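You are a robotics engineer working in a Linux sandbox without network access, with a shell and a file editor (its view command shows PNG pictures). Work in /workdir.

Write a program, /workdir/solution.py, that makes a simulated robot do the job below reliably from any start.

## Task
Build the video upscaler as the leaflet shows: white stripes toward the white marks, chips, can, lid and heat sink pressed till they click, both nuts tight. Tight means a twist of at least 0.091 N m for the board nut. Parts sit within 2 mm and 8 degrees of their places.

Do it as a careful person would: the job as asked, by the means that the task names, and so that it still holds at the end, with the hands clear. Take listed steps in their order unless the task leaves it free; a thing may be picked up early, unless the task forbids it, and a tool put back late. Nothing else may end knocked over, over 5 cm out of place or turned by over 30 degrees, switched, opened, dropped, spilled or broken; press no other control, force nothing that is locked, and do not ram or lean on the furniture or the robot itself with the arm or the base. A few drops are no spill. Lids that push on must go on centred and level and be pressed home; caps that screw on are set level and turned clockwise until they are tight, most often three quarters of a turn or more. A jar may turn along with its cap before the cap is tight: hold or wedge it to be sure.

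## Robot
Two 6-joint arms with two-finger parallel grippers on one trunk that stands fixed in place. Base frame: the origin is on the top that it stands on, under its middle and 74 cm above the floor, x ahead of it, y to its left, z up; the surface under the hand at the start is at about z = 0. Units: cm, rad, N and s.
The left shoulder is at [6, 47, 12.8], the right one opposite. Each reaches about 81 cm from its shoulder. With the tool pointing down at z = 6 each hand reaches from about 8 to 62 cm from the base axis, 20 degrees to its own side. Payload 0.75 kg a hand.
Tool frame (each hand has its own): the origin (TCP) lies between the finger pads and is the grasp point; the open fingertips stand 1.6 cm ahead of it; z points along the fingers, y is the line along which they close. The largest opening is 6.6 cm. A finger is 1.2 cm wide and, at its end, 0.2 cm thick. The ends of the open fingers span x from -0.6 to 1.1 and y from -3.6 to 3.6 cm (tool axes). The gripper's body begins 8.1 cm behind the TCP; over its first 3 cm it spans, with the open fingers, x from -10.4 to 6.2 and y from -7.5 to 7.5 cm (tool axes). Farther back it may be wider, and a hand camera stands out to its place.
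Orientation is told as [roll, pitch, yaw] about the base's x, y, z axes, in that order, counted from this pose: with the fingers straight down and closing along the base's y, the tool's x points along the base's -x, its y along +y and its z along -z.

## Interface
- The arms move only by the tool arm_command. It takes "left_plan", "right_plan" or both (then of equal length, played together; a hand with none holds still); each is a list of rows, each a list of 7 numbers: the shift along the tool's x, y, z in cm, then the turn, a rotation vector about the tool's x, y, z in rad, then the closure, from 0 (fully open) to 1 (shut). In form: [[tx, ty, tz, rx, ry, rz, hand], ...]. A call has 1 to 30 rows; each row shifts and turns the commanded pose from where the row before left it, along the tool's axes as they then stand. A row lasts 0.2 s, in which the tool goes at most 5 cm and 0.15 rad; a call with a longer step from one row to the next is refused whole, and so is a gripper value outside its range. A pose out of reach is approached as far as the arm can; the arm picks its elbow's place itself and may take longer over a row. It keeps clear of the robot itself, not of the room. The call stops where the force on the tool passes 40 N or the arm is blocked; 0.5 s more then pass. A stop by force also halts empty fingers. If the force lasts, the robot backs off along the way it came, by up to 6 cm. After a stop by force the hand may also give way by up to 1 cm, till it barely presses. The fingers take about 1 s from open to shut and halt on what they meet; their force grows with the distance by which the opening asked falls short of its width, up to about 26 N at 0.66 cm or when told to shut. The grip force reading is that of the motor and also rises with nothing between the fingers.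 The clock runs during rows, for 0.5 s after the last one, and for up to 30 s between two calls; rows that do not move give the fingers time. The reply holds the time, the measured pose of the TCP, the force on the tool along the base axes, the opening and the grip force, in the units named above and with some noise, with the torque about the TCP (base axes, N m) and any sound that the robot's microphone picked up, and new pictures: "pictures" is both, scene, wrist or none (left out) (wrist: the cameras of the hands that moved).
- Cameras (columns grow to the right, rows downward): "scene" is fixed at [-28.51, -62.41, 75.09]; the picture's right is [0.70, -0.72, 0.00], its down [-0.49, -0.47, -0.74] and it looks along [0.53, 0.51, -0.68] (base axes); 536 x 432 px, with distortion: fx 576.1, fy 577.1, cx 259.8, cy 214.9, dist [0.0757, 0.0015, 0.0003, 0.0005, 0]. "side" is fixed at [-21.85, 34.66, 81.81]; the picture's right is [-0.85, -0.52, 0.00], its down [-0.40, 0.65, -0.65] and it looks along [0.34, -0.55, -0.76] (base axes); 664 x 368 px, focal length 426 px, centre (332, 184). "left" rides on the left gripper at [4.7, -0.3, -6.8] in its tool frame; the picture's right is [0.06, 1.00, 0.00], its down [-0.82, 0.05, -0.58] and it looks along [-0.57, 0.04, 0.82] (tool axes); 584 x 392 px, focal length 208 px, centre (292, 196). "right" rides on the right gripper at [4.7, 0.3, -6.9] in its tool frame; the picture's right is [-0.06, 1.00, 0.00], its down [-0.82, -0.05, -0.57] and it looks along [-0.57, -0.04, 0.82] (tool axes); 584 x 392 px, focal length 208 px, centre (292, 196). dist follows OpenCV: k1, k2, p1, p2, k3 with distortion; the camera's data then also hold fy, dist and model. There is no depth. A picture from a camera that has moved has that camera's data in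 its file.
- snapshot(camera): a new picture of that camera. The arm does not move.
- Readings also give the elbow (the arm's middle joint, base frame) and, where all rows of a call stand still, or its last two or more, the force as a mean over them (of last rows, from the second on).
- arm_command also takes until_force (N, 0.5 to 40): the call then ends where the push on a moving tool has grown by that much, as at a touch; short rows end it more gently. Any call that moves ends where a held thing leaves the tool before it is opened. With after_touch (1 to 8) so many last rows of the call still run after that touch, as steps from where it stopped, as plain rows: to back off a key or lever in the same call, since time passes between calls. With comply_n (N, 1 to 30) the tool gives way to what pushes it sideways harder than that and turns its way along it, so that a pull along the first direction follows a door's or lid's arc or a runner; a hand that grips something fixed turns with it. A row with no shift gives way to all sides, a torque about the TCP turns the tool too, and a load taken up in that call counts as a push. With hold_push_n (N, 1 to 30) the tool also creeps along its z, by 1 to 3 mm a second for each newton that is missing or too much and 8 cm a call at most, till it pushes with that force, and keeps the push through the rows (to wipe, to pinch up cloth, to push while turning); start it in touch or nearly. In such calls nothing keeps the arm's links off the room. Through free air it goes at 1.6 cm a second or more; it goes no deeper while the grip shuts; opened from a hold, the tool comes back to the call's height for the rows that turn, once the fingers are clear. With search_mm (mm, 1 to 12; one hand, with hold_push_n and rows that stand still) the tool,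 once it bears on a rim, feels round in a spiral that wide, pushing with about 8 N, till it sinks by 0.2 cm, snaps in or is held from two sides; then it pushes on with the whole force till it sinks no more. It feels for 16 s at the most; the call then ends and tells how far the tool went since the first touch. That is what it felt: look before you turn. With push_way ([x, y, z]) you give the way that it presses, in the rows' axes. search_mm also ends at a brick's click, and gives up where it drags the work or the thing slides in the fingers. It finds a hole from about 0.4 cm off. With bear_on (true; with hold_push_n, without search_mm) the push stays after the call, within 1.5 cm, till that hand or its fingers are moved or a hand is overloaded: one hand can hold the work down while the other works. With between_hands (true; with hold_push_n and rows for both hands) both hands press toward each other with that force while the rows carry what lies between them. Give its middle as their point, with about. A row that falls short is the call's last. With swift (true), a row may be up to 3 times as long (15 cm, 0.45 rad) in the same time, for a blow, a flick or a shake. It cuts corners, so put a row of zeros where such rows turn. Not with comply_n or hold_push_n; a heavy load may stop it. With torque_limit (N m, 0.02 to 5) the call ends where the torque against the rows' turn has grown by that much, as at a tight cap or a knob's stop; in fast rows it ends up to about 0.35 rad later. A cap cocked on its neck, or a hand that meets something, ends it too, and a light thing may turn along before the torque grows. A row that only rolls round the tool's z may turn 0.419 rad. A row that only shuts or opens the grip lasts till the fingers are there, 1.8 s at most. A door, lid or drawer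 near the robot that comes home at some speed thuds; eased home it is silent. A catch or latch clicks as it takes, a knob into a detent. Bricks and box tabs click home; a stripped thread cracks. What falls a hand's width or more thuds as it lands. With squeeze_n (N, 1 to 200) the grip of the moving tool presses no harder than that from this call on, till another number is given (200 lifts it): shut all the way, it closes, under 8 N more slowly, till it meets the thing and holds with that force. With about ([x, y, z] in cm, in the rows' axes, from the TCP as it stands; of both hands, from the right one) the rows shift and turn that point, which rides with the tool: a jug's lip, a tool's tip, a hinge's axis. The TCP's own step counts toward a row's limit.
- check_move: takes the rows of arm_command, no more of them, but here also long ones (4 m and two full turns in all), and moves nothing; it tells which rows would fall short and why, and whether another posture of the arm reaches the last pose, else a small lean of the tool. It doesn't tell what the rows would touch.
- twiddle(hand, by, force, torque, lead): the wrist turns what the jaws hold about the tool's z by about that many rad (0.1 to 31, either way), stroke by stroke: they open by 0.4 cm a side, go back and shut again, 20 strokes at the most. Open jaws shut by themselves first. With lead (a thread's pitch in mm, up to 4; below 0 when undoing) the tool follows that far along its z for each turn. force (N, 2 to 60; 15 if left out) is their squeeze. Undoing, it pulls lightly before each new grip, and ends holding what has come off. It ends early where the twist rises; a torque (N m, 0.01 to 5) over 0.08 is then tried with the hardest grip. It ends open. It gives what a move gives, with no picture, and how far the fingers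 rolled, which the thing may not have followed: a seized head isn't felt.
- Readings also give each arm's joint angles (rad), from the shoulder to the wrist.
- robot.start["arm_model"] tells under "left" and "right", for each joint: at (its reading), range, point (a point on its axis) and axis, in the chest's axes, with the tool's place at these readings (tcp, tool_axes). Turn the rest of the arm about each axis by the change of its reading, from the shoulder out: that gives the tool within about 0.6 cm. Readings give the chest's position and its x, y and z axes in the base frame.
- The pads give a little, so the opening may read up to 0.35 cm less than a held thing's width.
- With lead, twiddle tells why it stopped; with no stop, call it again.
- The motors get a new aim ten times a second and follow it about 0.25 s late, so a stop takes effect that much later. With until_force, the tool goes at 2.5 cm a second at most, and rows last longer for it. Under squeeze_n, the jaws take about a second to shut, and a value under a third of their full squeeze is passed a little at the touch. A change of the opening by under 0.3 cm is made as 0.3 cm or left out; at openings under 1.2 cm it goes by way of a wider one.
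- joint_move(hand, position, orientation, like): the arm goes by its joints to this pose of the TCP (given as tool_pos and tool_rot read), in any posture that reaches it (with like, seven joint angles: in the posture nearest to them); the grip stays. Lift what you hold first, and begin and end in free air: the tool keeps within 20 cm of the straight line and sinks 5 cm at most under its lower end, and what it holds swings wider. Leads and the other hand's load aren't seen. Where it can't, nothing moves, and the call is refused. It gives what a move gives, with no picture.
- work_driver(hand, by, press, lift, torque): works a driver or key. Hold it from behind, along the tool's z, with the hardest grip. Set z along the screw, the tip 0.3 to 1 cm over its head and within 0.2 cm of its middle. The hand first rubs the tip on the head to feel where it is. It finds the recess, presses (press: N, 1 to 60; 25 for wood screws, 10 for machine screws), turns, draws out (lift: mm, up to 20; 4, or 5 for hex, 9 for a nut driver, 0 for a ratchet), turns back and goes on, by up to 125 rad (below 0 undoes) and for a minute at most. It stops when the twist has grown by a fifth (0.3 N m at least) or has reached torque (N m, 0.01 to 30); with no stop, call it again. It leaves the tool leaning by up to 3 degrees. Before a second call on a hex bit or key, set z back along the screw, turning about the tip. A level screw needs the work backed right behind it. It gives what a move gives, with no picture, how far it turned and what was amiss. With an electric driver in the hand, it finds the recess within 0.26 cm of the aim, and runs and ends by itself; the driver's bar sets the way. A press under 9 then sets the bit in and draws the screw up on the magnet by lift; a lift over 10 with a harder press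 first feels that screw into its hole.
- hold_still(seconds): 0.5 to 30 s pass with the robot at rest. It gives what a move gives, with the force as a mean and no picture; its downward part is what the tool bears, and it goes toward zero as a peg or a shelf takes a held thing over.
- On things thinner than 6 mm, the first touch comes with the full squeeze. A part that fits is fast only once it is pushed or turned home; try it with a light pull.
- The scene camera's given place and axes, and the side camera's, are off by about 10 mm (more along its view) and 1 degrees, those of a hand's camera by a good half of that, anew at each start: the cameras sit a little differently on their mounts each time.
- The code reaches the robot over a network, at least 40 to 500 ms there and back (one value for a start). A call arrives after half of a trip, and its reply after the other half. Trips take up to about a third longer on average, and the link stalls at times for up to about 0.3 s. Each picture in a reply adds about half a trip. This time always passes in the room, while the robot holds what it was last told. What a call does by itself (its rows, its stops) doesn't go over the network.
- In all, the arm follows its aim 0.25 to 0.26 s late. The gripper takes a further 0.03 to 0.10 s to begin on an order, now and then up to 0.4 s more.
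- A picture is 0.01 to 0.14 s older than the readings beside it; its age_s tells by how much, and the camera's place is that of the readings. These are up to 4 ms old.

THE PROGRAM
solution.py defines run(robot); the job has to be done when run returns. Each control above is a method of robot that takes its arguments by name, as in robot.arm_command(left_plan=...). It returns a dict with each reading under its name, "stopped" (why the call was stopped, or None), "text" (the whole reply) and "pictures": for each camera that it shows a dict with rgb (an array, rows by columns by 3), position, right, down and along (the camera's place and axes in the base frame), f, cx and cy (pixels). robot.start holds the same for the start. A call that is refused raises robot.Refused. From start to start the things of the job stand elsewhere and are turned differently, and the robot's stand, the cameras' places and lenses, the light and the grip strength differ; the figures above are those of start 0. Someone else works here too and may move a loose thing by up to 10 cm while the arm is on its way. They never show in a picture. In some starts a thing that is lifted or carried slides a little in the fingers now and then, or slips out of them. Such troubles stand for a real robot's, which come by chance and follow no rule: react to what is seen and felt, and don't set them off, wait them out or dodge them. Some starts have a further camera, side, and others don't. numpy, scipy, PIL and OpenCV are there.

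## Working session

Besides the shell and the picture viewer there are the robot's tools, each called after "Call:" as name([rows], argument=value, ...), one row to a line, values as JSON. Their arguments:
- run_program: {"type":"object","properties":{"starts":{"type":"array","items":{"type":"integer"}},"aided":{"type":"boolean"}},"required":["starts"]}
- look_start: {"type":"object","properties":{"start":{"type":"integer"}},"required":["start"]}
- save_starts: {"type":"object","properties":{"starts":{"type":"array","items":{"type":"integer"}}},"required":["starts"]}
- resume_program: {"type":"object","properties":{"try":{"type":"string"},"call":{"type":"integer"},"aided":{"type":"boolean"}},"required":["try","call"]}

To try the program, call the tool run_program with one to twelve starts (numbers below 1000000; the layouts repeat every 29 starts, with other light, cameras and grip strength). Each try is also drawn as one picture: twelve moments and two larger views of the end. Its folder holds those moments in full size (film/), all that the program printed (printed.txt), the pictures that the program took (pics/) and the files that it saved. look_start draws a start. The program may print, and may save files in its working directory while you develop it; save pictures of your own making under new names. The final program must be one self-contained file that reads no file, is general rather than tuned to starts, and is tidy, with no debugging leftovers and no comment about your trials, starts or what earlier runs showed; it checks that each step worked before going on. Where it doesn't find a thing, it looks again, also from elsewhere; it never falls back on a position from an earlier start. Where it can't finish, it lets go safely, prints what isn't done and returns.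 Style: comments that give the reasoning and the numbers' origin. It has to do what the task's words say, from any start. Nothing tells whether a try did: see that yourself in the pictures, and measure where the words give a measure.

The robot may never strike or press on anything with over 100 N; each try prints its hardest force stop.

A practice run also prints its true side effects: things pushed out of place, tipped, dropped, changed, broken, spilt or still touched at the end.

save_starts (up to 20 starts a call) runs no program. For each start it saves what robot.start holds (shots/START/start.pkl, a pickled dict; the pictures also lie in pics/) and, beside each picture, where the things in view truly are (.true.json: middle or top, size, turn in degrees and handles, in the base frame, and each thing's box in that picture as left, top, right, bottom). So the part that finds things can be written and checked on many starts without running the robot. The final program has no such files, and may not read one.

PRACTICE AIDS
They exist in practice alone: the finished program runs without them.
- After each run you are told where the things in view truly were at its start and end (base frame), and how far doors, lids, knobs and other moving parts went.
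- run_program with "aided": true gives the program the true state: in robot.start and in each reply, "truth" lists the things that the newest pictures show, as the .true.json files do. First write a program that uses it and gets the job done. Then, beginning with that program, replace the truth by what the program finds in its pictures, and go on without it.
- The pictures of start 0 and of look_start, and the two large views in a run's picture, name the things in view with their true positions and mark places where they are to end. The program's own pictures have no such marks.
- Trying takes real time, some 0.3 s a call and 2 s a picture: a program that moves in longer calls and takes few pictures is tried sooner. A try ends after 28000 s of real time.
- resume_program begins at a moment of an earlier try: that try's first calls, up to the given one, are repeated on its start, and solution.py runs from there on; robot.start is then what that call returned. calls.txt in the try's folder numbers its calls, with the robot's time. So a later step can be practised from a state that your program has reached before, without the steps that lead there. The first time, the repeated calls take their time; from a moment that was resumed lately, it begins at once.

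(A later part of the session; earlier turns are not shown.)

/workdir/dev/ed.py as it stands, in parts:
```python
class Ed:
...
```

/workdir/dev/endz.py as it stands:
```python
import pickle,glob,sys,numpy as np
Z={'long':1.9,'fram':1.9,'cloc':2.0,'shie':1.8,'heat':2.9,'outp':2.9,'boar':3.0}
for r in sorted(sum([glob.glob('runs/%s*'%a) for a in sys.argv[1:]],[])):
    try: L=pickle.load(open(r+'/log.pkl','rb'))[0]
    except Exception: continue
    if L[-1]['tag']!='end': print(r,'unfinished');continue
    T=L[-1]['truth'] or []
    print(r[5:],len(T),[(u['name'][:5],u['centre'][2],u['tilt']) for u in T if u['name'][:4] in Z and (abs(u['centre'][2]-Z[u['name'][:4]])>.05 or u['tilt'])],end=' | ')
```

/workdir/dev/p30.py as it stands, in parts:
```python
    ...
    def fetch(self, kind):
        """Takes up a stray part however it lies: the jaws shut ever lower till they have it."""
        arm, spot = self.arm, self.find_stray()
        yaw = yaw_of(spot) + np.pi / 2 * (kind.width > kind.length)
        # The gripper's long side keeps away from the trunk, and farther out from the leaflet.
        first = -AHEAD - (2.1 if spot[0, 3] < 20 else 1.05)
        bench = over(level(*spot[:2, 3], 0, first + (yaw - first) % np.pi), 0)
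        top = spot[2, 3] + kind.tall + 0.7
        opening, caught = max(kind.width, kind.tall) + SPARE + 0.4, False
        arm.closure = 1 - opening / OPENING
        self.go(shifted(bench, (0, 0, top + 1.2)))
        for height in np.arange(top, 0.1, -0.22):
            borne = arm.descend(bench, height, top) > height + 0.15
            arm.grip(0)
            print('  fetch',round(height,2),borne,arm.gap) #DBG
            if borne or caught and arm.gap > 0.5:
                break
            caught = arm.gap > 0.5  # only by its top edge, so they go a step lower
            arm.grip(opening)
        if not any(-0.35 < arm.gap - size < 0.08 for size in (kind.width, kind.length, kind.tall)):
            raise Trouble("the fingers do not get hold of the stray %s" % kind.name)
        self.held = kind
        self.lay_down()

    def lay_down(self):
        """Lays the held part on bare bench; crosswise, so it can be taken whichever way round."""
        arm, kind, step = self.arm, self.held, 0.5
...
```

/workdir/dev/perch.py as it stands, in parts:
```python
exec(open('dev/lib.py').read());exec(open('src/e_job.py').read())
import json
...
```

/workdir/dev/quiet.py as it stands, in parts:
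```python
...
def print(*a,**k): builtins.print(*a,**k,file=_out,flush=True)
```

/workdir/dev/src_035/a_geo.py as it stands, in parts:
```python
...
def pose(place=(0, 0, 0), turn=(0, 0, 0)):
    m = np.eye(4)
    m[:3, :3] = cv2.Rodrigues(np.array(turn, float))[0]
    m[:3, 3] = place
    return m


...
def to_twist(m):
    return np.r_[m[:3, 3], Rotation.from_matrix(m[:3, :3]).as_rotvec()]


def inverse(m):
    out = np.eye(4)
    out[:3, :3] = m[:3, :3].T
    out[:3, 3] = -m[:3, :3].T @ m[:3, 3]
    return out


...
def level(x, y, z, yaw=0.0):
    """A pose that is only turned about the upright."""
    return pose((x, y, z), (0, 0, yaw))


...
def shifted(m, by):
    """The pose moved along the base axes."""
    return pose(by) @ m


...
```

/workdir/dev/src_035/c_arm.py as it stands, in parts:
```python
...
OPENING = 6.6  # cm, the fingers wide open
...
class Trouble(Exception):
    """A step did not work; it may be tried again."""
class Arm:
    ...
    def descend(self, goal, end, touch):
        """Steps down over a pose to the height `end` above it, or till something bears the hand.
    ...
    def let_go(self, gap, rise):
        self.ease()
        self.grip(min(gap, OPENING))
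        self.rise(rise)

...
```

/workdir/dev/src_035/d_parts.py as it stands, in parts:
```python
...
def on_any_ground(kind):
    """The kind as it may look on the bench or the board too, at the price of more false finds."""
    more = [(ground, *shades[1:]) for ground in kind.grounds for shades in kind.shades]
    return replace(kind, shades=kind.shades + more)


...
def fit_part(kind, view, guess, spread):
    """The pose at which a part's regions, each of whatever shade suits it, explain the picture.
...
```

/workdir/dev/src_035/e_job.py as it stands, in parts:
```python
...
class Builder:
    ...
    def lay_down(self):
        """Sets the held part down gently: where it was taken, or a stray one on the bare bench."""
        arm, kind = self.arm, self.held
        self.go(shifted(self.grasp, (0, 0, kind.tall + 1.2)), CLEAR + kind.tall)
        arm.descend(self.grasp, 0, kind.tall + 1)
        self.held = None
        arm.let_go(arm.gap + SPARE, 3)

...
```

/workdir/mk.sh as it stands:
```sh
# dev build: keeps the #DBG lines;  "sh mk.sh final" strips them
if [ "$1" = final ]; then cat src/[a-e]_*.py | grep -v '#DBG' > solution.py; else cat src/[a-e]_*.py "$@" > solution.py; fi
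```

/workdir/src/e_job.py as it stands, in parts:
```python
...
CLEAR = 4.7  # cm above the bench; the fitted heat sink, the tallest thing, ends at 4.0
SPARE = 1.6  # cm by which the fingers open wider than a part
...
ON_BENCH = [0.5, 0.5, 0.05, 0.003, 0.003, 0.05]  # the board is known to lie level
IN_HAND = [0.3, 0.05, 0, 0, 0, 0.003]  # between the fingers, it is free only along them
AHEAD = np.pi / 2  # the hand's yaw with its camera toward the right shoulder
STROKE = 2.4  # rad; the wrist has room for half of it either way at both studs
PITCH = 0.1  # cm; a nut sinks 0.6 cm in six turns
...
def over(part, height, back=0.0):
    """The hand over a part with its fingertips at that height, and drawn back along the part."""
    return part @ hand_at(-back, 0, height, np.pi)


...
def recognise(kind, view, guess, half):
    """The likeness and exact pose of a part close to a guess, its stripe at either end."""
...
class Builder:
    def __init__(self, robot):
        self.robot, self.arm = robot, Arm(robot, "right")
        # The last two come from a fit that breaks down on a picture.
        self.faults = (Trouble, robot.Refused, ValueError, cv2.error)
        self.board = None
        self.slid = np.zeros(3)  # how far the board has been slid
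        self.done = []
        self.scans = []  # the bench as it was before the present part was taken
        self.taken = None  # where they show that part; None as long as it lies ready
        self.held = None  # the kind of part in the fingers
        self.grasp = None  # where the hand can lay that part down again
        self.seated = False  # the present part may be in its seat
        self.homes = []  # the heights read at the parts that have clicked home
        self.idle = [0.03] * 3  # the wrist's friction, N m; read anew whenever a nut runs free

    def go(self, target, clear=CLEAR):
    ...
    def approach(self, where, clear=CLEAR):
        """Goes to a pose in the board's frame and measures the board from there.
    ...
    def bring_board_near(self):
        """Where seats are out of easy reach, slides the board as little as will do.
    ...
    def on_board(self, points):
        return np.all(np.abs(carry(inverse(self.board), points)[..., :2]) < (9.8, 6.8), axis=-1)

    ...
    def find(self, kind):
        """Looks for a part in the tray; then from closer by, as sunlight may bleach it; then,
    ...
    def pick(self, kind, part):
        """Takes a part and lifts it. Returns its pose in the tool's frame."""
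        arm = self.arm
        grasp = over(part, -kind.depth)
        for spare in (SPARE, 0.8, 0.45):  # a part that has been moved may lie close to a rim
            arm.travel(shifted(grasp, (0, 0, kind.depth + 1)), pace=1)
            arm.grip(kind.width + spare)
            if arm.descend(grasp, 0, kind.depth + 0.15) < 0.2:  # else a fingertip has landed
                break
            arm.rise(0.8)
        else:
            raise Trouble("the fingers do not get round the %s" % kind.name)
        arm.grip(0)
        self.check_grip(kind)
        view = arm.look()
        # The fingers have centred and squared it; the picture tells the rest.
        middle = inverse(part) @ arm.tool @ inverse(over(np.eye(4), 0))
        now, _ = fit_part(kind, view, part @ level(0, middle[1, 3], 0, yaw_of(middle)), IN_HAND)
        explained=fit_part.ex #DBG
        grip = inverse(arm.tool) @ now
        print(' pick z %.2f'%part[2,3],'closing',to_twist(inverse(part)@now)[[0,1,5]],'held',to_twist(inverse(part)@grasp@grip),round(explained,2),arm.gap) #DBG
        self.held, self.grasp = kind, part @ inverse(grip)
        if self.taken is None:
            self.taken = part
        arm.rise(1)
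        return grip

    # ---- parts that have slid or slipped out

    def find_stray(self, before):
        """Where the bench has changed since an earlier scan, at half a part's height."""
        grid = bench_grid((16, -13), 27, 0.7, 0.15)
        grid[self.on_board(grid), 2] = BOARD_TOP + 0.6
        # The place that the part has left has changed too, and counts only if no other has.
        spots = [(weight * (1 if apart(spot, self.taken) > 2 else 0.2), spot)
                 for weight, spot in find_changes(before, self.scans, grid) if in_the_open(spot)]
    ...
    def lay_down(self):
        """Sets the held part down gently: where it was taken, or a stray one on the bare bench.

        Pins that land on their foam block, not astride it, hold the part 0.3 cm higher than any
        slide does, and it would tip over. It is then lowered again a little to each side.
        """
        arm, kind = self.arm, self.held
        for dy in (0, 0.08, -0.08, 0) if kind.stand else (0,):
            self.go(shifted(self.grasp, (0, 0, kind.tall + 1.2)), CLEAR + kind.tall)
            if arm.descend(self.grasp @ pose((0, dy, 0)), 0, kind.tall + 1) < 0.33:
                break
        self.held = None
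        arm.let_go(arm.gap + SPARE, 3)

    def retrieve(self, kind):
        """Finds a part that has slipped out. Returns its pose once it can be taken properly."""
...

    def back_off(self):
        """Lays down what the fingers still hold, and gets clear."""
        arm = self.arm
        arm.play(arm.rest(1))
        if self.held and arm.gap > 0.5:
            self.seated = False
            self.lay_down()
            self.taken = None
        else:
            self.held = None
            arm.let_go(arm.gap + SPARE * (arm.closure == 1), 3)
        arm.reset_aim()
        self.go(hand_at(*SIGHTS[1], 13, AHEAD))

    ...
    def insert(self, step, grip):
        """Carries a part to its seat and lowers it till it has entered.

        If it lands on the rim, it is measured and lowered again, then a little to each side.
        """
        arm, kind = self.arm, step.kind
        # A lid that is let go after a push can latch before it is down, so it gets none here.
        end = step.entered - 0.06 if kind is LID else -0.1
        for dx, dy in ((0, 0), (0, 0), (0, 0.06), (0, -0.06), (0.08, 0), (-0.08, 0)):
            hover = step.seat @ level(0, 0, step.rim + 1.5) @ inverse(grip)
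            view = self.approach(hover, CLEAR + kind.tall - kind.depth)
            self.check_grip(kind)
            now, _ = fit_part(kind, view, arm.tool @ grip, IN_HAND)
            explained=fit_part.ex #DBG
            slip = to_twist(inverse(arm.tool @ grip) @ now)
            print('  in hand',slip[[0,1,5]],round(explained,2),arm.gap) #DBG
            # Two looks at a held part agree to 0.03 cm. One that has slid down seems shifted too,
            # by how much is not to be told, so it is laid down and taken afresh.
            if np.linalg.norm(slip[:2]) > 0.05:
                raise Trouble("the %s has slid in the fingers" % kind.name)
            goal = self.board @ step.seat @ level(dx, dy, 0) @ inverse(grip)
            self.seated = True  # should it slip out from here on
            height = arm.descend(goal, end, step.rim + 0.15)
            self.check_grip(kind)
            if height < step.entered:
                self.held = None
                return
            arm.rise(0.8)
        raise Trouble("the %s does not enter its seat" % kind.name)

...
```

```bash
cd /workdir && python3 - <<'E'
import sys;sys.path.insert(0,'dev')
from ed import Ed
r=Ed('src/e_job.py')
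r('''        """Sets the held part down gently: where it was taken, or a stray one on the bare bench.

        Pins that land on their foam block, not astride it, hold the part 0.3 cm higher than any
        slide does, and it would tip over. It is then lowered again a little to each side.
        """
        arm, kind = self.arm, self.held
        for dy in (0, 0.08, -0.08, 0) if kind.stand else (0,):
            self.go(shifted(self.grasp, (0, 0, kind.tall + 1.2)), CLEAR + kind.tall)
            if arm.descend(self.grasp @ pose((0, dy, 0)), 0, kind.tall + 1) < 0.33:
                break
''','''        """Sets the held part down gently: where it was taken, or a stray one on the bare bench."""
        arm, kind = self.arm, self.held
        self.go(shifted(self.grasp, (0, 0, kind.tall + 1.2)), CLEAR + kind.tall)
        arm.descend(self.grasp, 0, kind.tall + 1)
''')
r('''IN_HAND = [0.3, 0.05, 0, 0, 0, 0.003]  # between the fingers, it is free only along them
''','''IN_HAND = [0.3, 0.05, 0, 0, 0, 0.003]  # between the fingers, it is free only along them
SLIDING = [0, 0, 0.3, 0, 0, 0]  # once carried, it can only have slid down
''')
r('''        self.seated = False  # the present part may be in its seat
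''','''        self.seated = False  # the present part may be in its seat
        self.perch = None  # how far above home it was felt, if it rests on top of its seat
''')
r('''        self.held, self.grasp = kind, part @ inverse(grip)
        if self.taken is None:
''','''        self.held = kind
        if not self.on_board(part[:3, 3]):
            self.grasp = part @ inverse(grip)
        if self.taken is None:
''')
r('''    def back_off(self):
''','''    def locate(self, step):
        """Where a part lies now: ready to be taken, on top of its seat, or wherever it fell."""
        kind, perch, self.perch = step.kind, self.perch, None
        if self.taken is None:
            self.bring_board_near()
            return self.find(kind)
        if perch:
            self.arm.closure = 1 - (kind.width + SPARE) / OPENING
            view = self.approach(over(step.seat, perch + 2.0))
            guess = self.board @ step.seat @ level(0, 0, perch)
            likeness, part = recognise(on_any_ground(kind), view, guess, 1.0)
            # On its dark socket a chip stands out less than in the tray.
            if likeness > kind.least - 0.15 and guess[:3, 0] @ part[:3, 0] > 0:
                return part
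        return self.retrieve(kind)

    def back_off(self):
''')
r('''            arm.let_go(arm.gap + SPARE * (arm.closure == 1), 3)
''','''            arm.let_go(arm.gap + SPARE * (arm.closure == 1 and arm.gap > 0.5), 3)
''')
r('''            now, _ = fit_part(kind, view, arm.tool @ grip, IN_HAND)
            explained=fit_part.ex #DBG
            slip = to_twist(inverse(arm.tool @ grip) @ now)
            print('  in hand',slip[[0,1,5]],round(explained,2),arm.gap) #DBG
            # Two looks at a held part agree to 0.03 cm. One that has slid down seems shifted too,
            # by how much is not to be told, so it is laid down and taken afresh.
            if np.linalg.norm(slip[:2]) > 0.05:
                raise Trouble("the %s has slid in the fingers" % kind.name)
''','''            before=grip #DBG
            grip = inverse(arm.tool) @ fit_part(kind, view, arm.tool @ grip, SLIDING)[0]
            print('  in hand',to_twist(inverse(before)@grip)[2:3],round(fit_part.ex,2),arm.gap,'SLID'*int(abs((before-grip)[2,3])>.07)) #DBG
''')
r('''            self.seated = False
            raise Trouble("the %s is not in its seat" % step.kind.name)
''','''            self.seated, self.perch = False, height if height > 0 else None
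            raise Trouble("the %s is not in its seat" % step.kind.name)
''')
r('''            if self.taken is None:
                self.bring_board_near()
            grip = self.pick(kind, self.find(kind) if self.taken is None else self.retrieve(kind))
''','''            grip = self.pick(kind, self.locate(step))
''')
r('''    # ---- parts that have slid or slipped out''','''    # ---- parts that have slipped out or missed their seats''')
E
cat > dev/s.sh <<'E'
# short view of a run's dbg
for r in "$@"; do echo -n "#### ${r#*_start} "; grep -E '^(==|Trouble|Stopped|Not done|All parts|END|survey|  TRUTH|  nut [0-9h]|Traceback|.*Error|HOOK)|EXTRA.*(thud|crack)|SLID' runs/$r/dbg.txt | cut -c1-200 | awk '/^==/{printf "%s ",substr($2,1,2);next}/SLID/{gsub(/[][]/," ");printf "<slid %s> ",$3;next}/^  nut h/{printf "h%s t%s] ",$3,$4;next}/^  nut/{gsub(/[][]/," ");printf "[n%s ",$2;next}/^survey/{printf "(%s %s %s) ",$2,$3,$4;next}/^All/{printf "OK ";next}/^  TRUTH/{if(++n>3)next}{print}'; done
E
grep -n "slid\b\|slid " src/*.py | grep -v DBG; sed -n 1,30p src/a_geo.py
sh mk.sh dev/quiet.py; python3 -c "import solution"
```

```text
src/e_job.py:34:SLIDING = [0, 0, 0.3, 0, 0, 0]  # once carried, it can only have slid down
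src/e_job.py:101:        self.slid = np.zeros(3)  # how far the board has been slid
src/e_job.py:226:        The limits of easy reach leave 2.2 cm in hand, so a board once slid is not slid for less.
src/e_job.py:230:            if self.cramped(np.zeros(3)) < (2.2 if self.slid.any() else 1.2):
src/e_job.py:261:        self.slid[:2] += (self.board - before)[:2, 3]
src/e_job.py:645:        if np.linalg.norm(self.slid) > 3:  # nothing may end over 5 cm out of its place
src/e_job.py:646:            self.persist(lambda: self.slide_board(-self.slid), 3)
"""Builds the video upscaler with the right arm and its hand camera.

The arm's readings are off by millimetres and degrees, while a part only enters its seat within
about a millimetre. So all places are measured with the hand camera, from close by:

1. The board's solder pads serve as a calibration target. Seen from several postures, they give
   the joints' offsets and the camera's mount.
2. Each part, in the leaflet's order, is searched for, measured from two places, taken, and
   measured once more in the fingers.
3. From over the seat the board is measured again, so that what is still off cancels, and the part
   is lowered in small steps till it has entered.
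4. Chips, can, lid and heat sink are pressed till they click; the nuts are turned till they bear
   more than the twist asked for.

A step that fails its check raises Trouble and is tried again. Units: cm, rad, N and N m.
"""
from dataclasses import dataclass, replace

import cv2
import numpy as np
from scipy.optimize import least_squares
from scipy.spatial.transform import Rotation
from scipy.special import expit

# ------------------------------------------------------------------------------------ geometry
# A pose is a 4 x 4 matrix; a twist is (shift in cm, rotation vector in rad).


def pose(place=(0, 0, 0), turn=(0, 0, 0)):
    m = np.eye(4)
```

Call:
run_program(starts=[160,156,157,134,129,130,137,146,150,141,121,161], aided=true)

```text
start 160: the program ran to its end; ended at 1615 s after 984 calls; force stops 0; side effects: none; picture: runs/039_start160/film.png
truly, at the start (base frame, cm): upscaler board middle [13.9, 4.3, 1.7], turned -94.0 degrees; output board middle [7.2, -27.6, 1.1], turned -94.0 degrees; long scaler chip middle [17.0, -17.1, 1.2], turned -94.0 degrees; frame store chip middle [12.5, -15.7, 1.2], turned -94.0 degrees; frame store chip middle [7.9, -15.4, 1.2], turned -94.0 degrees; clock can middle [3.5, -14.9, 1.3], turned -94.0 degrees; shield lid middle [3.9, -20.9, 0.8], turned -94.0 degrees; heat sink middle [9.5, -21.3, 1.5], turned -94.0 degrees; board nut middle [16.7, -24.1, 1.0], turned -94.0 degrees; board nut middle [16.3, -29.2, 1.0], turned -94.0 degrees; leaflet middle [35.8, 4.5, 13.3], turned -93.0 degrees; chip tray middle [10.0, -21.6, 0.7], turned -94.0 degrees
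truly, at the end (base frame, cm): upscaler board middle [13.9, 4.4, 1.7], turned -92.0 degrees; output board middle [13.7, -2.3, 2.9], turned -92.0 degrees; long scaler chip middle [18.0, 9.3, 1.9], turned -92.0 degrees; frame store chip middle [14.1, 10.6, 1.9], turned -92.0 degrees; frame store chip middle [10.1, 10.7, 1.9], turned -92.0 degrees; clock can middle [9.7, 5.0, 2.0], turned -92.0 degrees; shield lid middle [13.7, 4.6, 1.8], turned -92.0 degrees; heat sink middle [18.1, 2.9, 2.9], turned -92.0 degrees; board nut middle [18.1, -2.5, 3.0], turned -97.0 degrees; board nut middle [9.3, -2.2, 3.0], turned -100.0 degrees; chip tray middle [10.1, -21.5, 0.7], turned -94.0 degrees; leaflet middle [35.8, 4.5, 13.3], turned -93.0 degrees

start 156: the program ran to its end; ended at 1627 s after 1025 calls; force stops 0; side effects: none; picture: runs/039_start156/film.png
truly, at the start (base frame, cm): upscaler board middle [16.3, 3.7, 1.7], turned -84.0 degrees; output board middle [8.1, -31.1, 1.1], turned -88.0 degrees; long scaler chip middle [16.7, -19.6, 1.2], turned -88.0 degrees; frame store chip middle [12.1, -18.8, 1.2], turned -88.0 degrees; frame store chip middle [7.5, -18.9, 1.2], turned -88.0 degrees; clock can middle [3.1, -18.9, 1.3], turned -88.0 degrees; shield lid middle [4.1, -24.9, 0.8], turned -88.0 degrees; heat sink middle [9.7, -24.7, 1.5], turned -88.0 degrees; board nut middle [17.2, -26.6, 1.0], turned -88.0 degrees; board nut middle [17.3, -31.8, 1.0], turned -88.0 degrees; chip tray middle [10.3, -24.8, 0.7], turned -88.0 degrees
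truly, at the end (base frame, cm): upscaler board middle [16.5, 3.9, 1.7], turned -83.0 degrees; output board middle [17.2, -2.8, 2.9], turned -83.0 degrees; long scaler chip middle [19.8, 9.3, 1.9], turned -83.0 degrees; frame store chip middle [15.7, 10.1, 1.9], turned -83.0 degrees; frame store chip middle [11.8, 9.6, 1.9], turned -83.0 degrees; clock can middle [12.2, 3.8, 2.0], turned -84.0 degrees; shield lid middle [16.2, 4.1, 1.8], turned -83.0 degrees; heat sink middle [20.8, 3.0, 2.9], turned -84.0 degrees; board nut middle [21.6, -2.3, 3.0], turned -91.0 degrees; board nut middle [12.9, -3.4, 3.0], turned -84.0 degrees; chip tray middle [10.3, -24.8, 0.7], turned -88.0 degrees; leaflet middle [41.2, 1.8, 13.3], turned -77.0 degrees

start 157: the program ran to its end; ended at 1287 s after 994 calls; force stops 0; side effects: none; picture: runs/039_start157/film.png
truly, at the start (base frame, cm): upscaler board middle [16.6, 5.4, 1.7], turned -77.0 degrees; output board middle [9.8, -31.2, 1.1], turned -94.0 degrees; long scaler chip middle [19.6, -20.7, 1.2], turned -94.0 degrees; frame store chip middle [15.0, -19.4, 1.2], turned -94.0 degrees; frame store chip middle [10.5, -19.1, 1.2], turned -94.0 degrees; clock can middle [6.1, -18.5, 1.3], turned -94.0 degrees; shield lid middle [6.4, -24.6, 0.8], turned -94.0 degrees; heat sink middle [12.0, -25.0, 1.5], turned -94.0 degrees; board nut middle [19.2, -27.7, 1.0], turned -94.0 degrees; board nut middle [18.9, -32.9, 1.0], turned -94.0 degrees; chip tray middle [12.6, -25.2, 0.7], turned -94.0 degrees
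truly, at the end (base frame, cm): upscaler board middle [16.7, 5.2, 1.7], turned -78.0 degrees; output board middle [18.0, -1.5, 2.9], turned -79.0 degrees; long scaler chip middle [19.5, 10.9, 1.9], turned -78.0 degrees; frame store chip middle [15.4, 11.2, 1.9], turned -78.0 degrees; frame store chip middle [11.5, 10.4, 1.9], turned -78.0 degrees; clock can middle [12.5, 4.7, 2.0], turned -78.0 degrees; shield lid middle [16.4, 5.3, 1.8], turned -78.0 degrees; heat sink middle [21.1, 4.7, 2.9], turned -78.0 degrees; board nut middle [13.8, -2.4, 3.0], turned -82.0 degrees; board nut middle [22.4, -0.6, 3.0], turned -81.0 degrees; chip tray middle [12.7, -25.2, 0.7], turned -94.0 degrees; leaflet middle [40.5, 1.8, 13.3], turned -88.0 degrees

start 134: the program ran to its end; ended at 1414 s after 1028 calls; force stops 0; side effects: none; picture: runs/039_start134/film.png
truly, at the start (base frame, cm): upscaler board middle [16.1, 4.7, 1.7], turned -102.0 degrees; output board middle [11.0, -30.3, 1.1], turned -89.0 degrees; long scaler chip middle [19.7, -18.9, 1.2], turned -89.0 degrees; frame store chip middle [15.1, -18.0, 1.2], turned -89.0 degrees; frame store chip middle [10.5, -18.1, 1.2], turned -89.0 degrees; clock can middle [6.1, -18.0, 1.3], turned -89.0 degrees; shield lid middle [7.1, -24.0, 0.8], turned -89.0 degrees; heat sink middle [12.7, -23.9, 1.5], turned -89.0 degrees; board nut middle [20.1, -25.9, 1.0], turned -89.0 degrees; board nut middle [20.3, -31.1, 1.0], turned -89.0 degrees; leaflet middle [42.6, -4.0, 13.3], turned -90.0 degrees; chip tray middle [13.3, -24.0, 0.7], turned -89.0 degrees
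truly, at the end (base frame, cm): upscaler board middle [16.9, 4.8, 1.7], turned -101.0 degrees; output board middle [15.7, -1.9, 2.9], turned -101.0 degrees; long scaler chip middle [21.8, 8.9, 1.9], turned -101.0 degrees; frame store chip middle [18.1, 10.9, 1.9], turned -101.0 degrees; frame store chip middle [14.2, 11.6, 1.9], turned -101.0 degrees; clock can middle [12.9, 6.0, 2.0], turned -101.0 degrees; shield lid middle [16.8, 5.0, 1.8], turned -101.0 degrees; heat sink middle [20.8, 2.6, 2.9], turned -102.0 degrees; board nut middle [20.0, -2.7, 3.0], turned -119.0 degrees; board nut middle [11.3, -1.1, 3.0], turned -119.0 degrees; chip tray middle [13.3, -24.0, 0.7], turned -89.0 degrees; leaflet middle [42.6, -4.0, 13.3], turned -90.0 degrees

start 129: the program ran to its end; ended at 1250 s after 952 calls; force stops 0; side effects: none; picture: runs/039_start129/film.png
truly, at the start (base frame, cm): upscaler board middle [15.5, -0.2, 1.7], turned -85.0 degrees; output board middle [9.9, -30.8, 1.1], turned -102.0 degrees; long scaler chip middle [20.9, -21.7, 1.2], turned -102.0 degrees; frame store chip middle [16.6, -19.8, 1.2], turned -102.0 degrees; frame store chip middle [12.1, -18.8, 1.2], turned -102.0 degrees; clock can middle [7.9, -17.7, 1.3], turned -102.0 degrees; shield lid middle [7.4, -23.8, 0.8], turned -102.0 degrees; heat sink middle [12.9, -24.9, 1.5], turned -102.0 degrees; board nut middle [19.7, -28.6, 1.0], turned -102.0 degrees; board nut middle [18.7, -33.7, 1.0], turned -102.0 degrees; chip tray middle [13.5, -25.2, 0.7], turned -102.0 degrees; leaflet middle [40.8, -4.6, 13.3], turned -85.0 degrees
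truly, at the end (base frame, cm): upscaler board middle [15.4, -0.2, 1.7], turned -86.0 degrees; output board middle [15.8, -6.9, 2.9], turned -86.0 degrees; long scaler chip middle [19.0, 5.1, 1.9], turned -86.0 degrees; frame store chip middle [14.9, 6.0, 1.9], turned -85.0 degrees; frame store chip middle [10.9, 5.7, 1.9], turned -86.0 degrees; clock can middle [11.2, -0.1, 2.0], turned -85.0 degrees; shield lid middle [15.2, 0.0, 1.8], turned -86.0 degrees; heat sink middle [19.7, -1.3, 2.9], turned -85.0 degrees; board nut middle [11.5, -7.3, 3.0], turned -81.0 degrees; board nut middle [20.3, -6.6, 3.0], turned -92.0 degrees; chip tray middle [13.5, -25.2, 0.7], turned -102.0 degrees; leaflet middle [40.8, -4.6, 13.3], turned -85.0 degrees

start 130: the program ran to its end; ended at 1228 s after 1007 calls; force stops 0; side effects: none; picture: runs/039_start130/film.png
truly, at the start (base frame, cm): upscaler board middle [18.9, 3.2, 1.7], turned -101.0 degrees; output board middle [10.1, -31.7, 1.1], turned -98.0 degrees; long scaler chip middle [20.6, -21.9, 1.2], turned -98.0 degrees; frame store chip middle [16.1, -20.2, 1.2], turned -98.0 degrees; frame store chip middle [11.6, -19.6, 1.2], turned -98.0 degrees; clock can middle [7.3, -18.8, 1.3], turned -98.0 degrees; shield lid middle [7.2, -24.8, 0.8], turned -98.0 degrees; heat sink middle [12.8, -25.6, 1.5], turned -98.0 degrees; board nut middle [19.8, -28.8, 1.0], turned -98.0 degrees; board nut middle [19.0, -34.0, 1.0], turned -98.0 degrees; leaflet middle [39.5, -2.5, 13.3], turned -89.0 degrees; chip tray middle [13.3, -25.9, 0.7], turned -98.0 degrees
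truly, at the end (base frame, cm): upscaler board middle [19.1, 2.9, 1.7], turned -99.0 degrees; output board middle [18.1, -3.8, 2.9], turned -100.0 degrees; long scaler chip middle [23.8, 7.3, 1.9], turned -99.0 degrees; frame store chip middle [16.1, 9.7, 1.9], turned -99.0 degrees; frame store chip middle [20.1, 9.1, 1.9], turned -99.0 degrees; clock can middle [15.0, 4.0, 2.0], turned -99.0 degrees; shield lid middle [18.9, 3.2, 1.8], turned -99.0 degrees; heat sink middle [23.0, 0.9, 2.9], turned -99.0 degrees; board nut middle [22.4, -4.5, 3.0], turned -107.0 degrees; board nut middle [13.7, -3.1, 3.0], turned -100.0 degrees; chip tray middle [13.3, -25.9, 0.7], turned -98.0 degrees; leaflet middle [39.5, -2.5, 13.3], turned -89.0 degrees

start 137: the program ran to its end; ended at 1182 s after 967 calls; force stops 0; side effects: none; picture: runs/039_start137/film.png
truly, at the start (base frame, cm): upscaler board middle [16.8, -0.1, 1.7], turned -95.0 degrees; output board middle [10.4, -30.8, 1.1], turned -97.0 degrees; long scaler chip middle [20.7, -20.8, 1.2], turned -97.0 degrees; frame store chip middle [16.2, -19.2, 1.2], turned -97.0 degrees; frame store chip middle [11.7, -18.6, 1.2], turned -97.0 degrees; clock can middle [7.3, -17.9, 1.3], turned -97.0 degrees; shield lid middle [7.4, -23.9, 0.8], turned -97.0 degrees; heat sink middle [12.9, -24.6, 1.5], turned -97.0 degrees; board nut middle [20.0, -27.7, 1.0], turned -97.0 degrees; board nut middle [19.4, -32.9, 1.0], turned -97.0 degrees; chip tray middle [13.5, -24.9, 0.7], turned -97.0 degrees
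truly, at the end (base frame, cm): upscaler board middle [16.7, 0.1, 1.7], turned -95.0 degrees; output board middle [16.0, -6.6, 2.9], turned -97.0 degrees; long scaler chip middle [21.1, 4.7, 1.9], turned -95.0 degrees; frame store chip middle [17.3, 6.3, 1.9], turned -95.0 degrees; frame store chip middle [13.3, 6.7, 1.9], turned -95.0 degrees; clock can middle [12.5, 0.9, 2.0], turned -95.0 degrees; shield lid middle [16.5, 0.3, 1.8], turned -95.0 degrees; heat sink middle [20.7, -1.7, 2.9], turned -95.0 degrees; board nut middle [20.4, -7.1, 3.0], turned -101.0 degrees; board nut middle [11.7, -6.2, 3.0], turned -95.0 degrees; chip tray middle [13.5, -24.9, 0.7], turned -97.0 degrees; leaflet middle [40.6, 0.9, 13.3], turned -86.0 degrees

start 146: the program ran to its end; ended at 1293 s after 983 calls; force stops 0; side effects: none; picture: runs/039_start146/film.png
truly, at the start (base frame, cm): upscaler board middle [17.3, 3.8, 1.7], turned -73.0 degrees; output board middle [10.4, -31.8, 1.1], turned -96.0 degrees; long scaler chip middle [20.4, -21.6, 1.2], turned -96.0 degrees; frame store chip middle [16.0, -20.1, 1.2], turned -96.0 degrees; frame store chip middle [11.4, -19.7, 1.2], turned -96.0 degrees; clock can middle [7.0, -19.0, 1.3], turned -96.0 degrees; shield lid middle [7.2, -25.1, 0.8], turned -96.0 degrees; heat sink middle [12.8, -25.6, 1.5], turned -96.0 degrees; board nut middle [20.0, -28.5, 1.0], turned -96.0 degrees; board nut middle [19.4, -33.7, 1.0], turned -96.0 degrees; chip tray middle [13.4, -25.9, 0.7], turned -96.0 degrees; leaflet middle [42.0, 0.0, 13.3], turned -94.0 degrees
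truly, at the end (base frame, cm): upscaler board middle [17.3, 4.2, 1.7], turned -73.0 degrees; output board middle [19.3, -2.3, 2.9], turned -73.0 degrees; long scaler chip middle [19.6, 10.2, 1.9], turned -73.0 degrees; frame store chip middle [15.5, 10.1, 1.9], turned -73.0 degrees; frame store chip middle [11.6, 8.9, 1.9], turned -73.0 degrees; clock can middle [13.2, 3.3, 2.0], turned -72.0 degrees; shield lid middle [17.1, 4.3, 1.8], turned -73.0 degrees; heat sink middle [21.7, 4.1, 2.9], turned -72.0 degrees; board nut middle [23.5, -1.0, 3.0], turned -94.0 degrees; board nut middle [15.1, -3.6, 3.0], turned -95.0 degrees; chip tray middle [13.4, -25.9, 0.7], turned -96.0 degrees; leaflet middle [42.0, 0.0, 13.3], turned -94.0 degrees

start 150: the program ran to its end; ended at 1340 s after 970 calls; force stops 0; side effects: none; picture: runs/039_start150/film.png
truly, at the start (base frame, cm): upscaler board middle [17.1, 1.5, 1.7], turned -91.0 degrees; output board middle [9.5, -30.8, 1.1], turned -84.0 degrees; long scaler chip middle [17.3, -18.8, 1.2], turned -84.0 degrees; frame store chip middle [12.6, -18.3, 1.2], turned -84.0 degrees; frame store chip middle [8.1, -18.7, 1.2], turned -84.0 degrees; clock can middle [3.7, -19.0, 1.3], turned -84.0 degrees; shield lid middle [5.1, -24.9, 0.8], turned -84.0 degrees; heat sink middle [10.6, -24.3, 1.5], turned -84.0 degrees; board nut middle [18.2, -25.8, 1.0], turned -84.0 degrees; board nut middle [18.7, -30.9, 1.0], turned -84.0 degrees; chip tray middle [11.2, -24.4, 0.7], turned -84.0 degrees; leaflet middle [42.7, -4.5, 13.3], turned -97.0 degrees
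truly, at the end (base frame, cm): upscaler board middle [17.0, 1.7, 1.7], turned -92.0 degrees; output board middle [16.8, -5.1, 2.9], turned -93.0 degrees; long scaler chip middle [21.2, 6.6, 1.9], turned -92.0 degrees; frame store chip middle [17.2, 7.9, 1.9], turned -92.0 degrees; frame store chip middle [13.2, 8.0, 1.9], turned -92.0 degrees; clock can middle [12.9, 2.2, 2.0], turned -92.0 degrees; shield lid middle [16.8, 1.9, 1.8], turned -92.0 degrees; heat sink middle [21.2, 0.2, 2.9], turned -92.0 degrees; board nut middle [21.2, -5.2, 3.0], turned -96.0 degrees; board nut middle [12.4, -5.0, 3.0], turned -96.0 degrees; chip tray middle [11.2, -24.4, 0.7], turned -84.0 degrees; leaflet middle [42.7, -4.5, 13.3], turned -97.0 degrees

start 141: the program ran to its end; ended at 1513 s after 994 calls; force stops 0; side effects: none; picture: runs/039_start141/film.png
truly, at the start (base frame, cm): upscaler board middle [15.0, -0.2, 1.7], turned -97.0 degrees; output board middle [11.0, -31.5, 1.1], turned -98.0 degrees; long scaler chip middle [21.4, -21.6, 1.2], turned -98.0 degrees; frame store chip middle [17.0, -20.0, 1.2], turned -98.0 degrees; frame store chip middle [12.4, -19.4, 1.2], turned -98.0 degrees; clock can middle [8.1, -18.6, 1.3], turned -98.0 degrees; shield lid middle [8.1, -24.6, 0.8], turned -98.0 degrees; heat sink middle [13.6, -25.4, 1.5], turned -98.0 degrees; board nut middle [20.7, -28.6, 1.0], turned -98.0 degrees; board nut middle [19.9, -33.8, 1.0], turned -98.0 degrees; chip tray middle [14.2, -25.7, 0.7], turned -98.0 degrees
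truly, at the end (base frame, cm): upscaler board middle [16.7, 0.3, 1.7], turned -94.0 degrees; output board middle [16.2, -6.4, 2.9], turned -94.0 degrees; long scaler chip middle [21.0, 5.0, 1.9], turned -94.0 degrees; frame store chip middle [17.1, 6.5, 1.9], turned -94.0 degrees; frame store chip middle [13.1, 6.7, 1.9], turned -93.0 degrees; clock can middle [12.5, 1.0, 2.0], turned -94.0 degrees; shield lid middle [16.5, 0.5, 1.8], turned -94.0 degrees; heat sink middle [20.8, -1.4, 2.9], turned -94.0 degrees; board nut middle [20.6, -6.8, 3.0], turned -99.0 degrees; board nut middle [11.8, -6.2, 3.0], turned -99.0 degrees; chip tray middle [14.2, -25.7, 0.7], turned -98.0 degrees; leaflet middle [40.0, 0.2, 13.3], turned -89.0 degrees

start 121: the program ran to its end; ended at 1535 s after 1075 calls; force stops 0; side effects: none; picture: runs/039_start121/film.png
truly, at the start (base frame, cm): upscaler board middle [17.1, 1.5, 1.7], turned -91.0 degrees; output board middle [9.5, -30.8, 1.1], turned -84.0 degrees; long scaler chip middle [17.3, -18.8, 1.2], turned -84.0 degrees; frame store chip middle [12.6, -18.3, 1.2], turned -84.0 degrees; frame store chip middle [8.1, -18.7, 1.2], turned -84.0 degrees; clock can middle [3.7, -19.0, 1.3], turned -84.0 degrees; shield lid middle [5.1, -24.9, 0.8], turned -84.0 degrees; heat sink middle [10.6, -24.3, 1.5], turned -84.0 degrees; board nut middle [18.2, -25.8, 1.0], turned -84.0 degrees; board nut middle [18.7, -30.9, 1.0], turned -84.0 degrees; chip tray middle [11.2, -24.4, 0.7], turned -84.0 degrees; leaflet middle [42.7, -4.5, 13.3], turned -97.0 degrees
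truly, at the end (base frame, cm): upscaler board middle [17.2, 1.7, 1.7], turned -91.0 degrees; output board middle [17.0, -5.0, 2.9], turned -91.0 degrees; long scaler chip middle [21.3, 6.7, 1.9], turned -91.0 degrees; frame store chip middle [13.4, 8.0, 1.9], turned -91.0 degrees; frame store chip middle [17.4, 7.9, 1.9], turned -91.0 degrees; clock can middle [13.0, 2.2, 2.0], turned -91.0 degrees; shield lid middle [17.0, 2.0, 1.8], turned -91.0 degrees; heat sink middle [21.4, 0.3, 2.9], turned -91.0 degrees; board nut middle [21.5, -5.1, 3.0], turned -98.0 degrees; board nut middle [12.7, -4.9, 3.0], turned -113.0 degrees; chip tray middle [11.2, -24.4, 0.7], turned -84.0 degrees; leaflet middle [42.7, -4.5, 13.3], turned -97.0 degrees

start 161: the program ran to its end; ended at 1248 s after 981 calls; force stops 0; side effects: none; picture: runs/039_start161/film.png
truly, at the start (base frame, cm): upscaler board middle [16.3, 0.2, 1.7], turned -79.0 degrees; output board middle [8.5, -31.8, 1.1], turned -89.0 degrees; long scaler chip middle [17.4, -20.5, 1.2], turned -89.0 degrees; frame store chip middle [12.8, -19.5, 1.2], turned -89.0 degrees; frame store chip middle [8.2, -19.6, 1.2], turned -89.0 degrees; clock can middle [3.8, -19.4, 1.3], turned -89.0 degrees; shield lid middle [4.6, -25.4, 0.8], turned -89.0 degrees; heat sink middle [10.2, -25.3, 1.5], turned -89.0 degrees; board nut middle [17.7, -27.5, 1.0], turned -89.0 degrees; board nut middle [17.7, -32.7, 1.0], turned -89.0 degrees; chip tray middle [10.8, -25.5, 0.7], turned -89.0 degrees
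truly, at the end (base frame, cm): upscaler board middle [16.2, 0.4, 1.7], turned -79.0 degrees; output board middle [17.4, -6.2, 2.9], turned -79.0 degrees; long scaler chip middle [19.2, 6.0, 1.9], turned -79.0 degrees; frame store chip middle [15.0, 6.4, 1.9], turned -79.0 degrees; frame store chip middle [11.1, 5.7, 1.9], turned -80.0 degrees; clock can middle [12.0, 0.0, 2.0], turned -79.0 degrees; shield lid middle [15.9, 0.5, 1.8], turned -79.0 degrees; heat sink middle [20.6, -0.2, 2.9], turned -79.0 degrees; board nut middle [21.8, -5.5, 3.0], turned -78.0 degrees; board nut middle [13.1, -7.2, 3.0], turned -85.0 degrees; chip tray middle [10.8, -25.5, 0.7], turned -89.0 degrees; leaflet middle [41.4, -1.2, 13.3], turned -95.0 degrees
```

```bash
cd /workdir && sh dev/s.sh $(ls runs | grep ^039); python3 dev/endz.py 039
```

```text
#### 121 (7 0.19 0.71) lo fr fr cl <slid -0.145> sh he ou <slid -0.156> bo [n16 h-0.02 t0.111] bo <slid -0.091> [n16 h0.01 t0.103] [n0 h0.03 t0.115] OK END 1534.9
#### 129 (7 0.23 0.73) lo fr <slid -0.111> fr <slid -0.201> cl sh he ou bo [n16 h-0.03 t0.138] bo [n16 h0.01 t0.137] OK END 1249.8
#### 130 (7 0.15 0.73) lo fr fr cl sh he ou bo [n16 h0.02 t0.13] bo [n16 h0.01 t0.134] OK END 1227.7
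#### 134 (7 0.16 0.68) lo <slid -0.164> fr fr <slid -0.167> cl sh he <slid -0.256> ou bo <slid -0.095> [n16 h-0.03 t0.132] bo [n16 h-0.04 t0.146] OK END 1413.9
#### 137 (7 0.14 0.68) lo <slid -0.114> fr fr cl sh he ou bo [n16 h-0.02 t0.129] bo [n16 h-0.01 t0.134] OK END 1181.8
#### 141 (7 0.2 0.7) lo fr fr cl sh he ou <slid -0.234> bo [n16 h-0.0 t0.136] bo [n16 h-0.05 t0.154] OK END 1512.9
#### 146 (7 0.13 0.74) lo fr fr <slid -0.121> cl <slid -0.169> sh he ou bo [n16 h-0.01 t0.142] bo [n16 h-0.02 t0.136] OK END 1292.5
#### 150 (7 0.2 0.84) lo fr fr cl sh he ou bo [n16 h-0.01 t0.144] bo <slid -0.087> [n16 h0.04 t0.124] OK END 1339.9
#### 156 (7 0.2 0.65) lo fr fr cl sh he ou bo [n16 h0.01 t0.126] bo [n16 h-0.04 t0.125] OK END 1626.4
#### 157 (7 0.15 0.66) lo fr fr cl <slid -0.124> sh he ou <slid -0.434> bo [n16 h0.03 t0.126] bo [n16 h0.05 t0.141] OK END 1286.6
#### 160 (7 0.19 0.8) lo fr fr cl <slid -0.305> sh he ou bo [n16 h-0.01 t0.142] bo [n16 h0.0 t0.139] OK END 1614.4
#### 161 (7 0.15 0.71) lo fr fr cl sh he ou bo [n16 h-0.03 t0.132] bo [n16 h-0.02 t0.149] OK END 1248.0
039_start121 12 [] | 039_start129 12 [] | 039_start130 12 [] | 039_start134 12 [] | 039_start137 12 [] | 039_start141 12 [] | 039_start146 12 [] | 039_start150 12 [] | 039_start156 12 [] | 039_start157 12 [] | 039_start160 12 [] | 039_start161 12 [] | 
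```

```bash
cd /workdir && cp -r src dev/src_039 && sh mk.sh final && awk 'length>100' solution.py; wc -l solution.py; grep -nE "truth|DBG|pickle|open\(|start [0-9]|TAG|LOG" solution.py; python3 -c "import solution"
cat > dev/chk.py <<'E'
# checks end poses pasted from a reply: not used for the program
E
rm dev/chk.py
```

```text
1518 solution.py
949:def in_the_open(part):
1156:                if (likeness > kind.least - 0.2 and in_the_open(part)
1247:                 for weight, spot in find_changes(before, self.scans, grid) if in_the_open(spot)]
```

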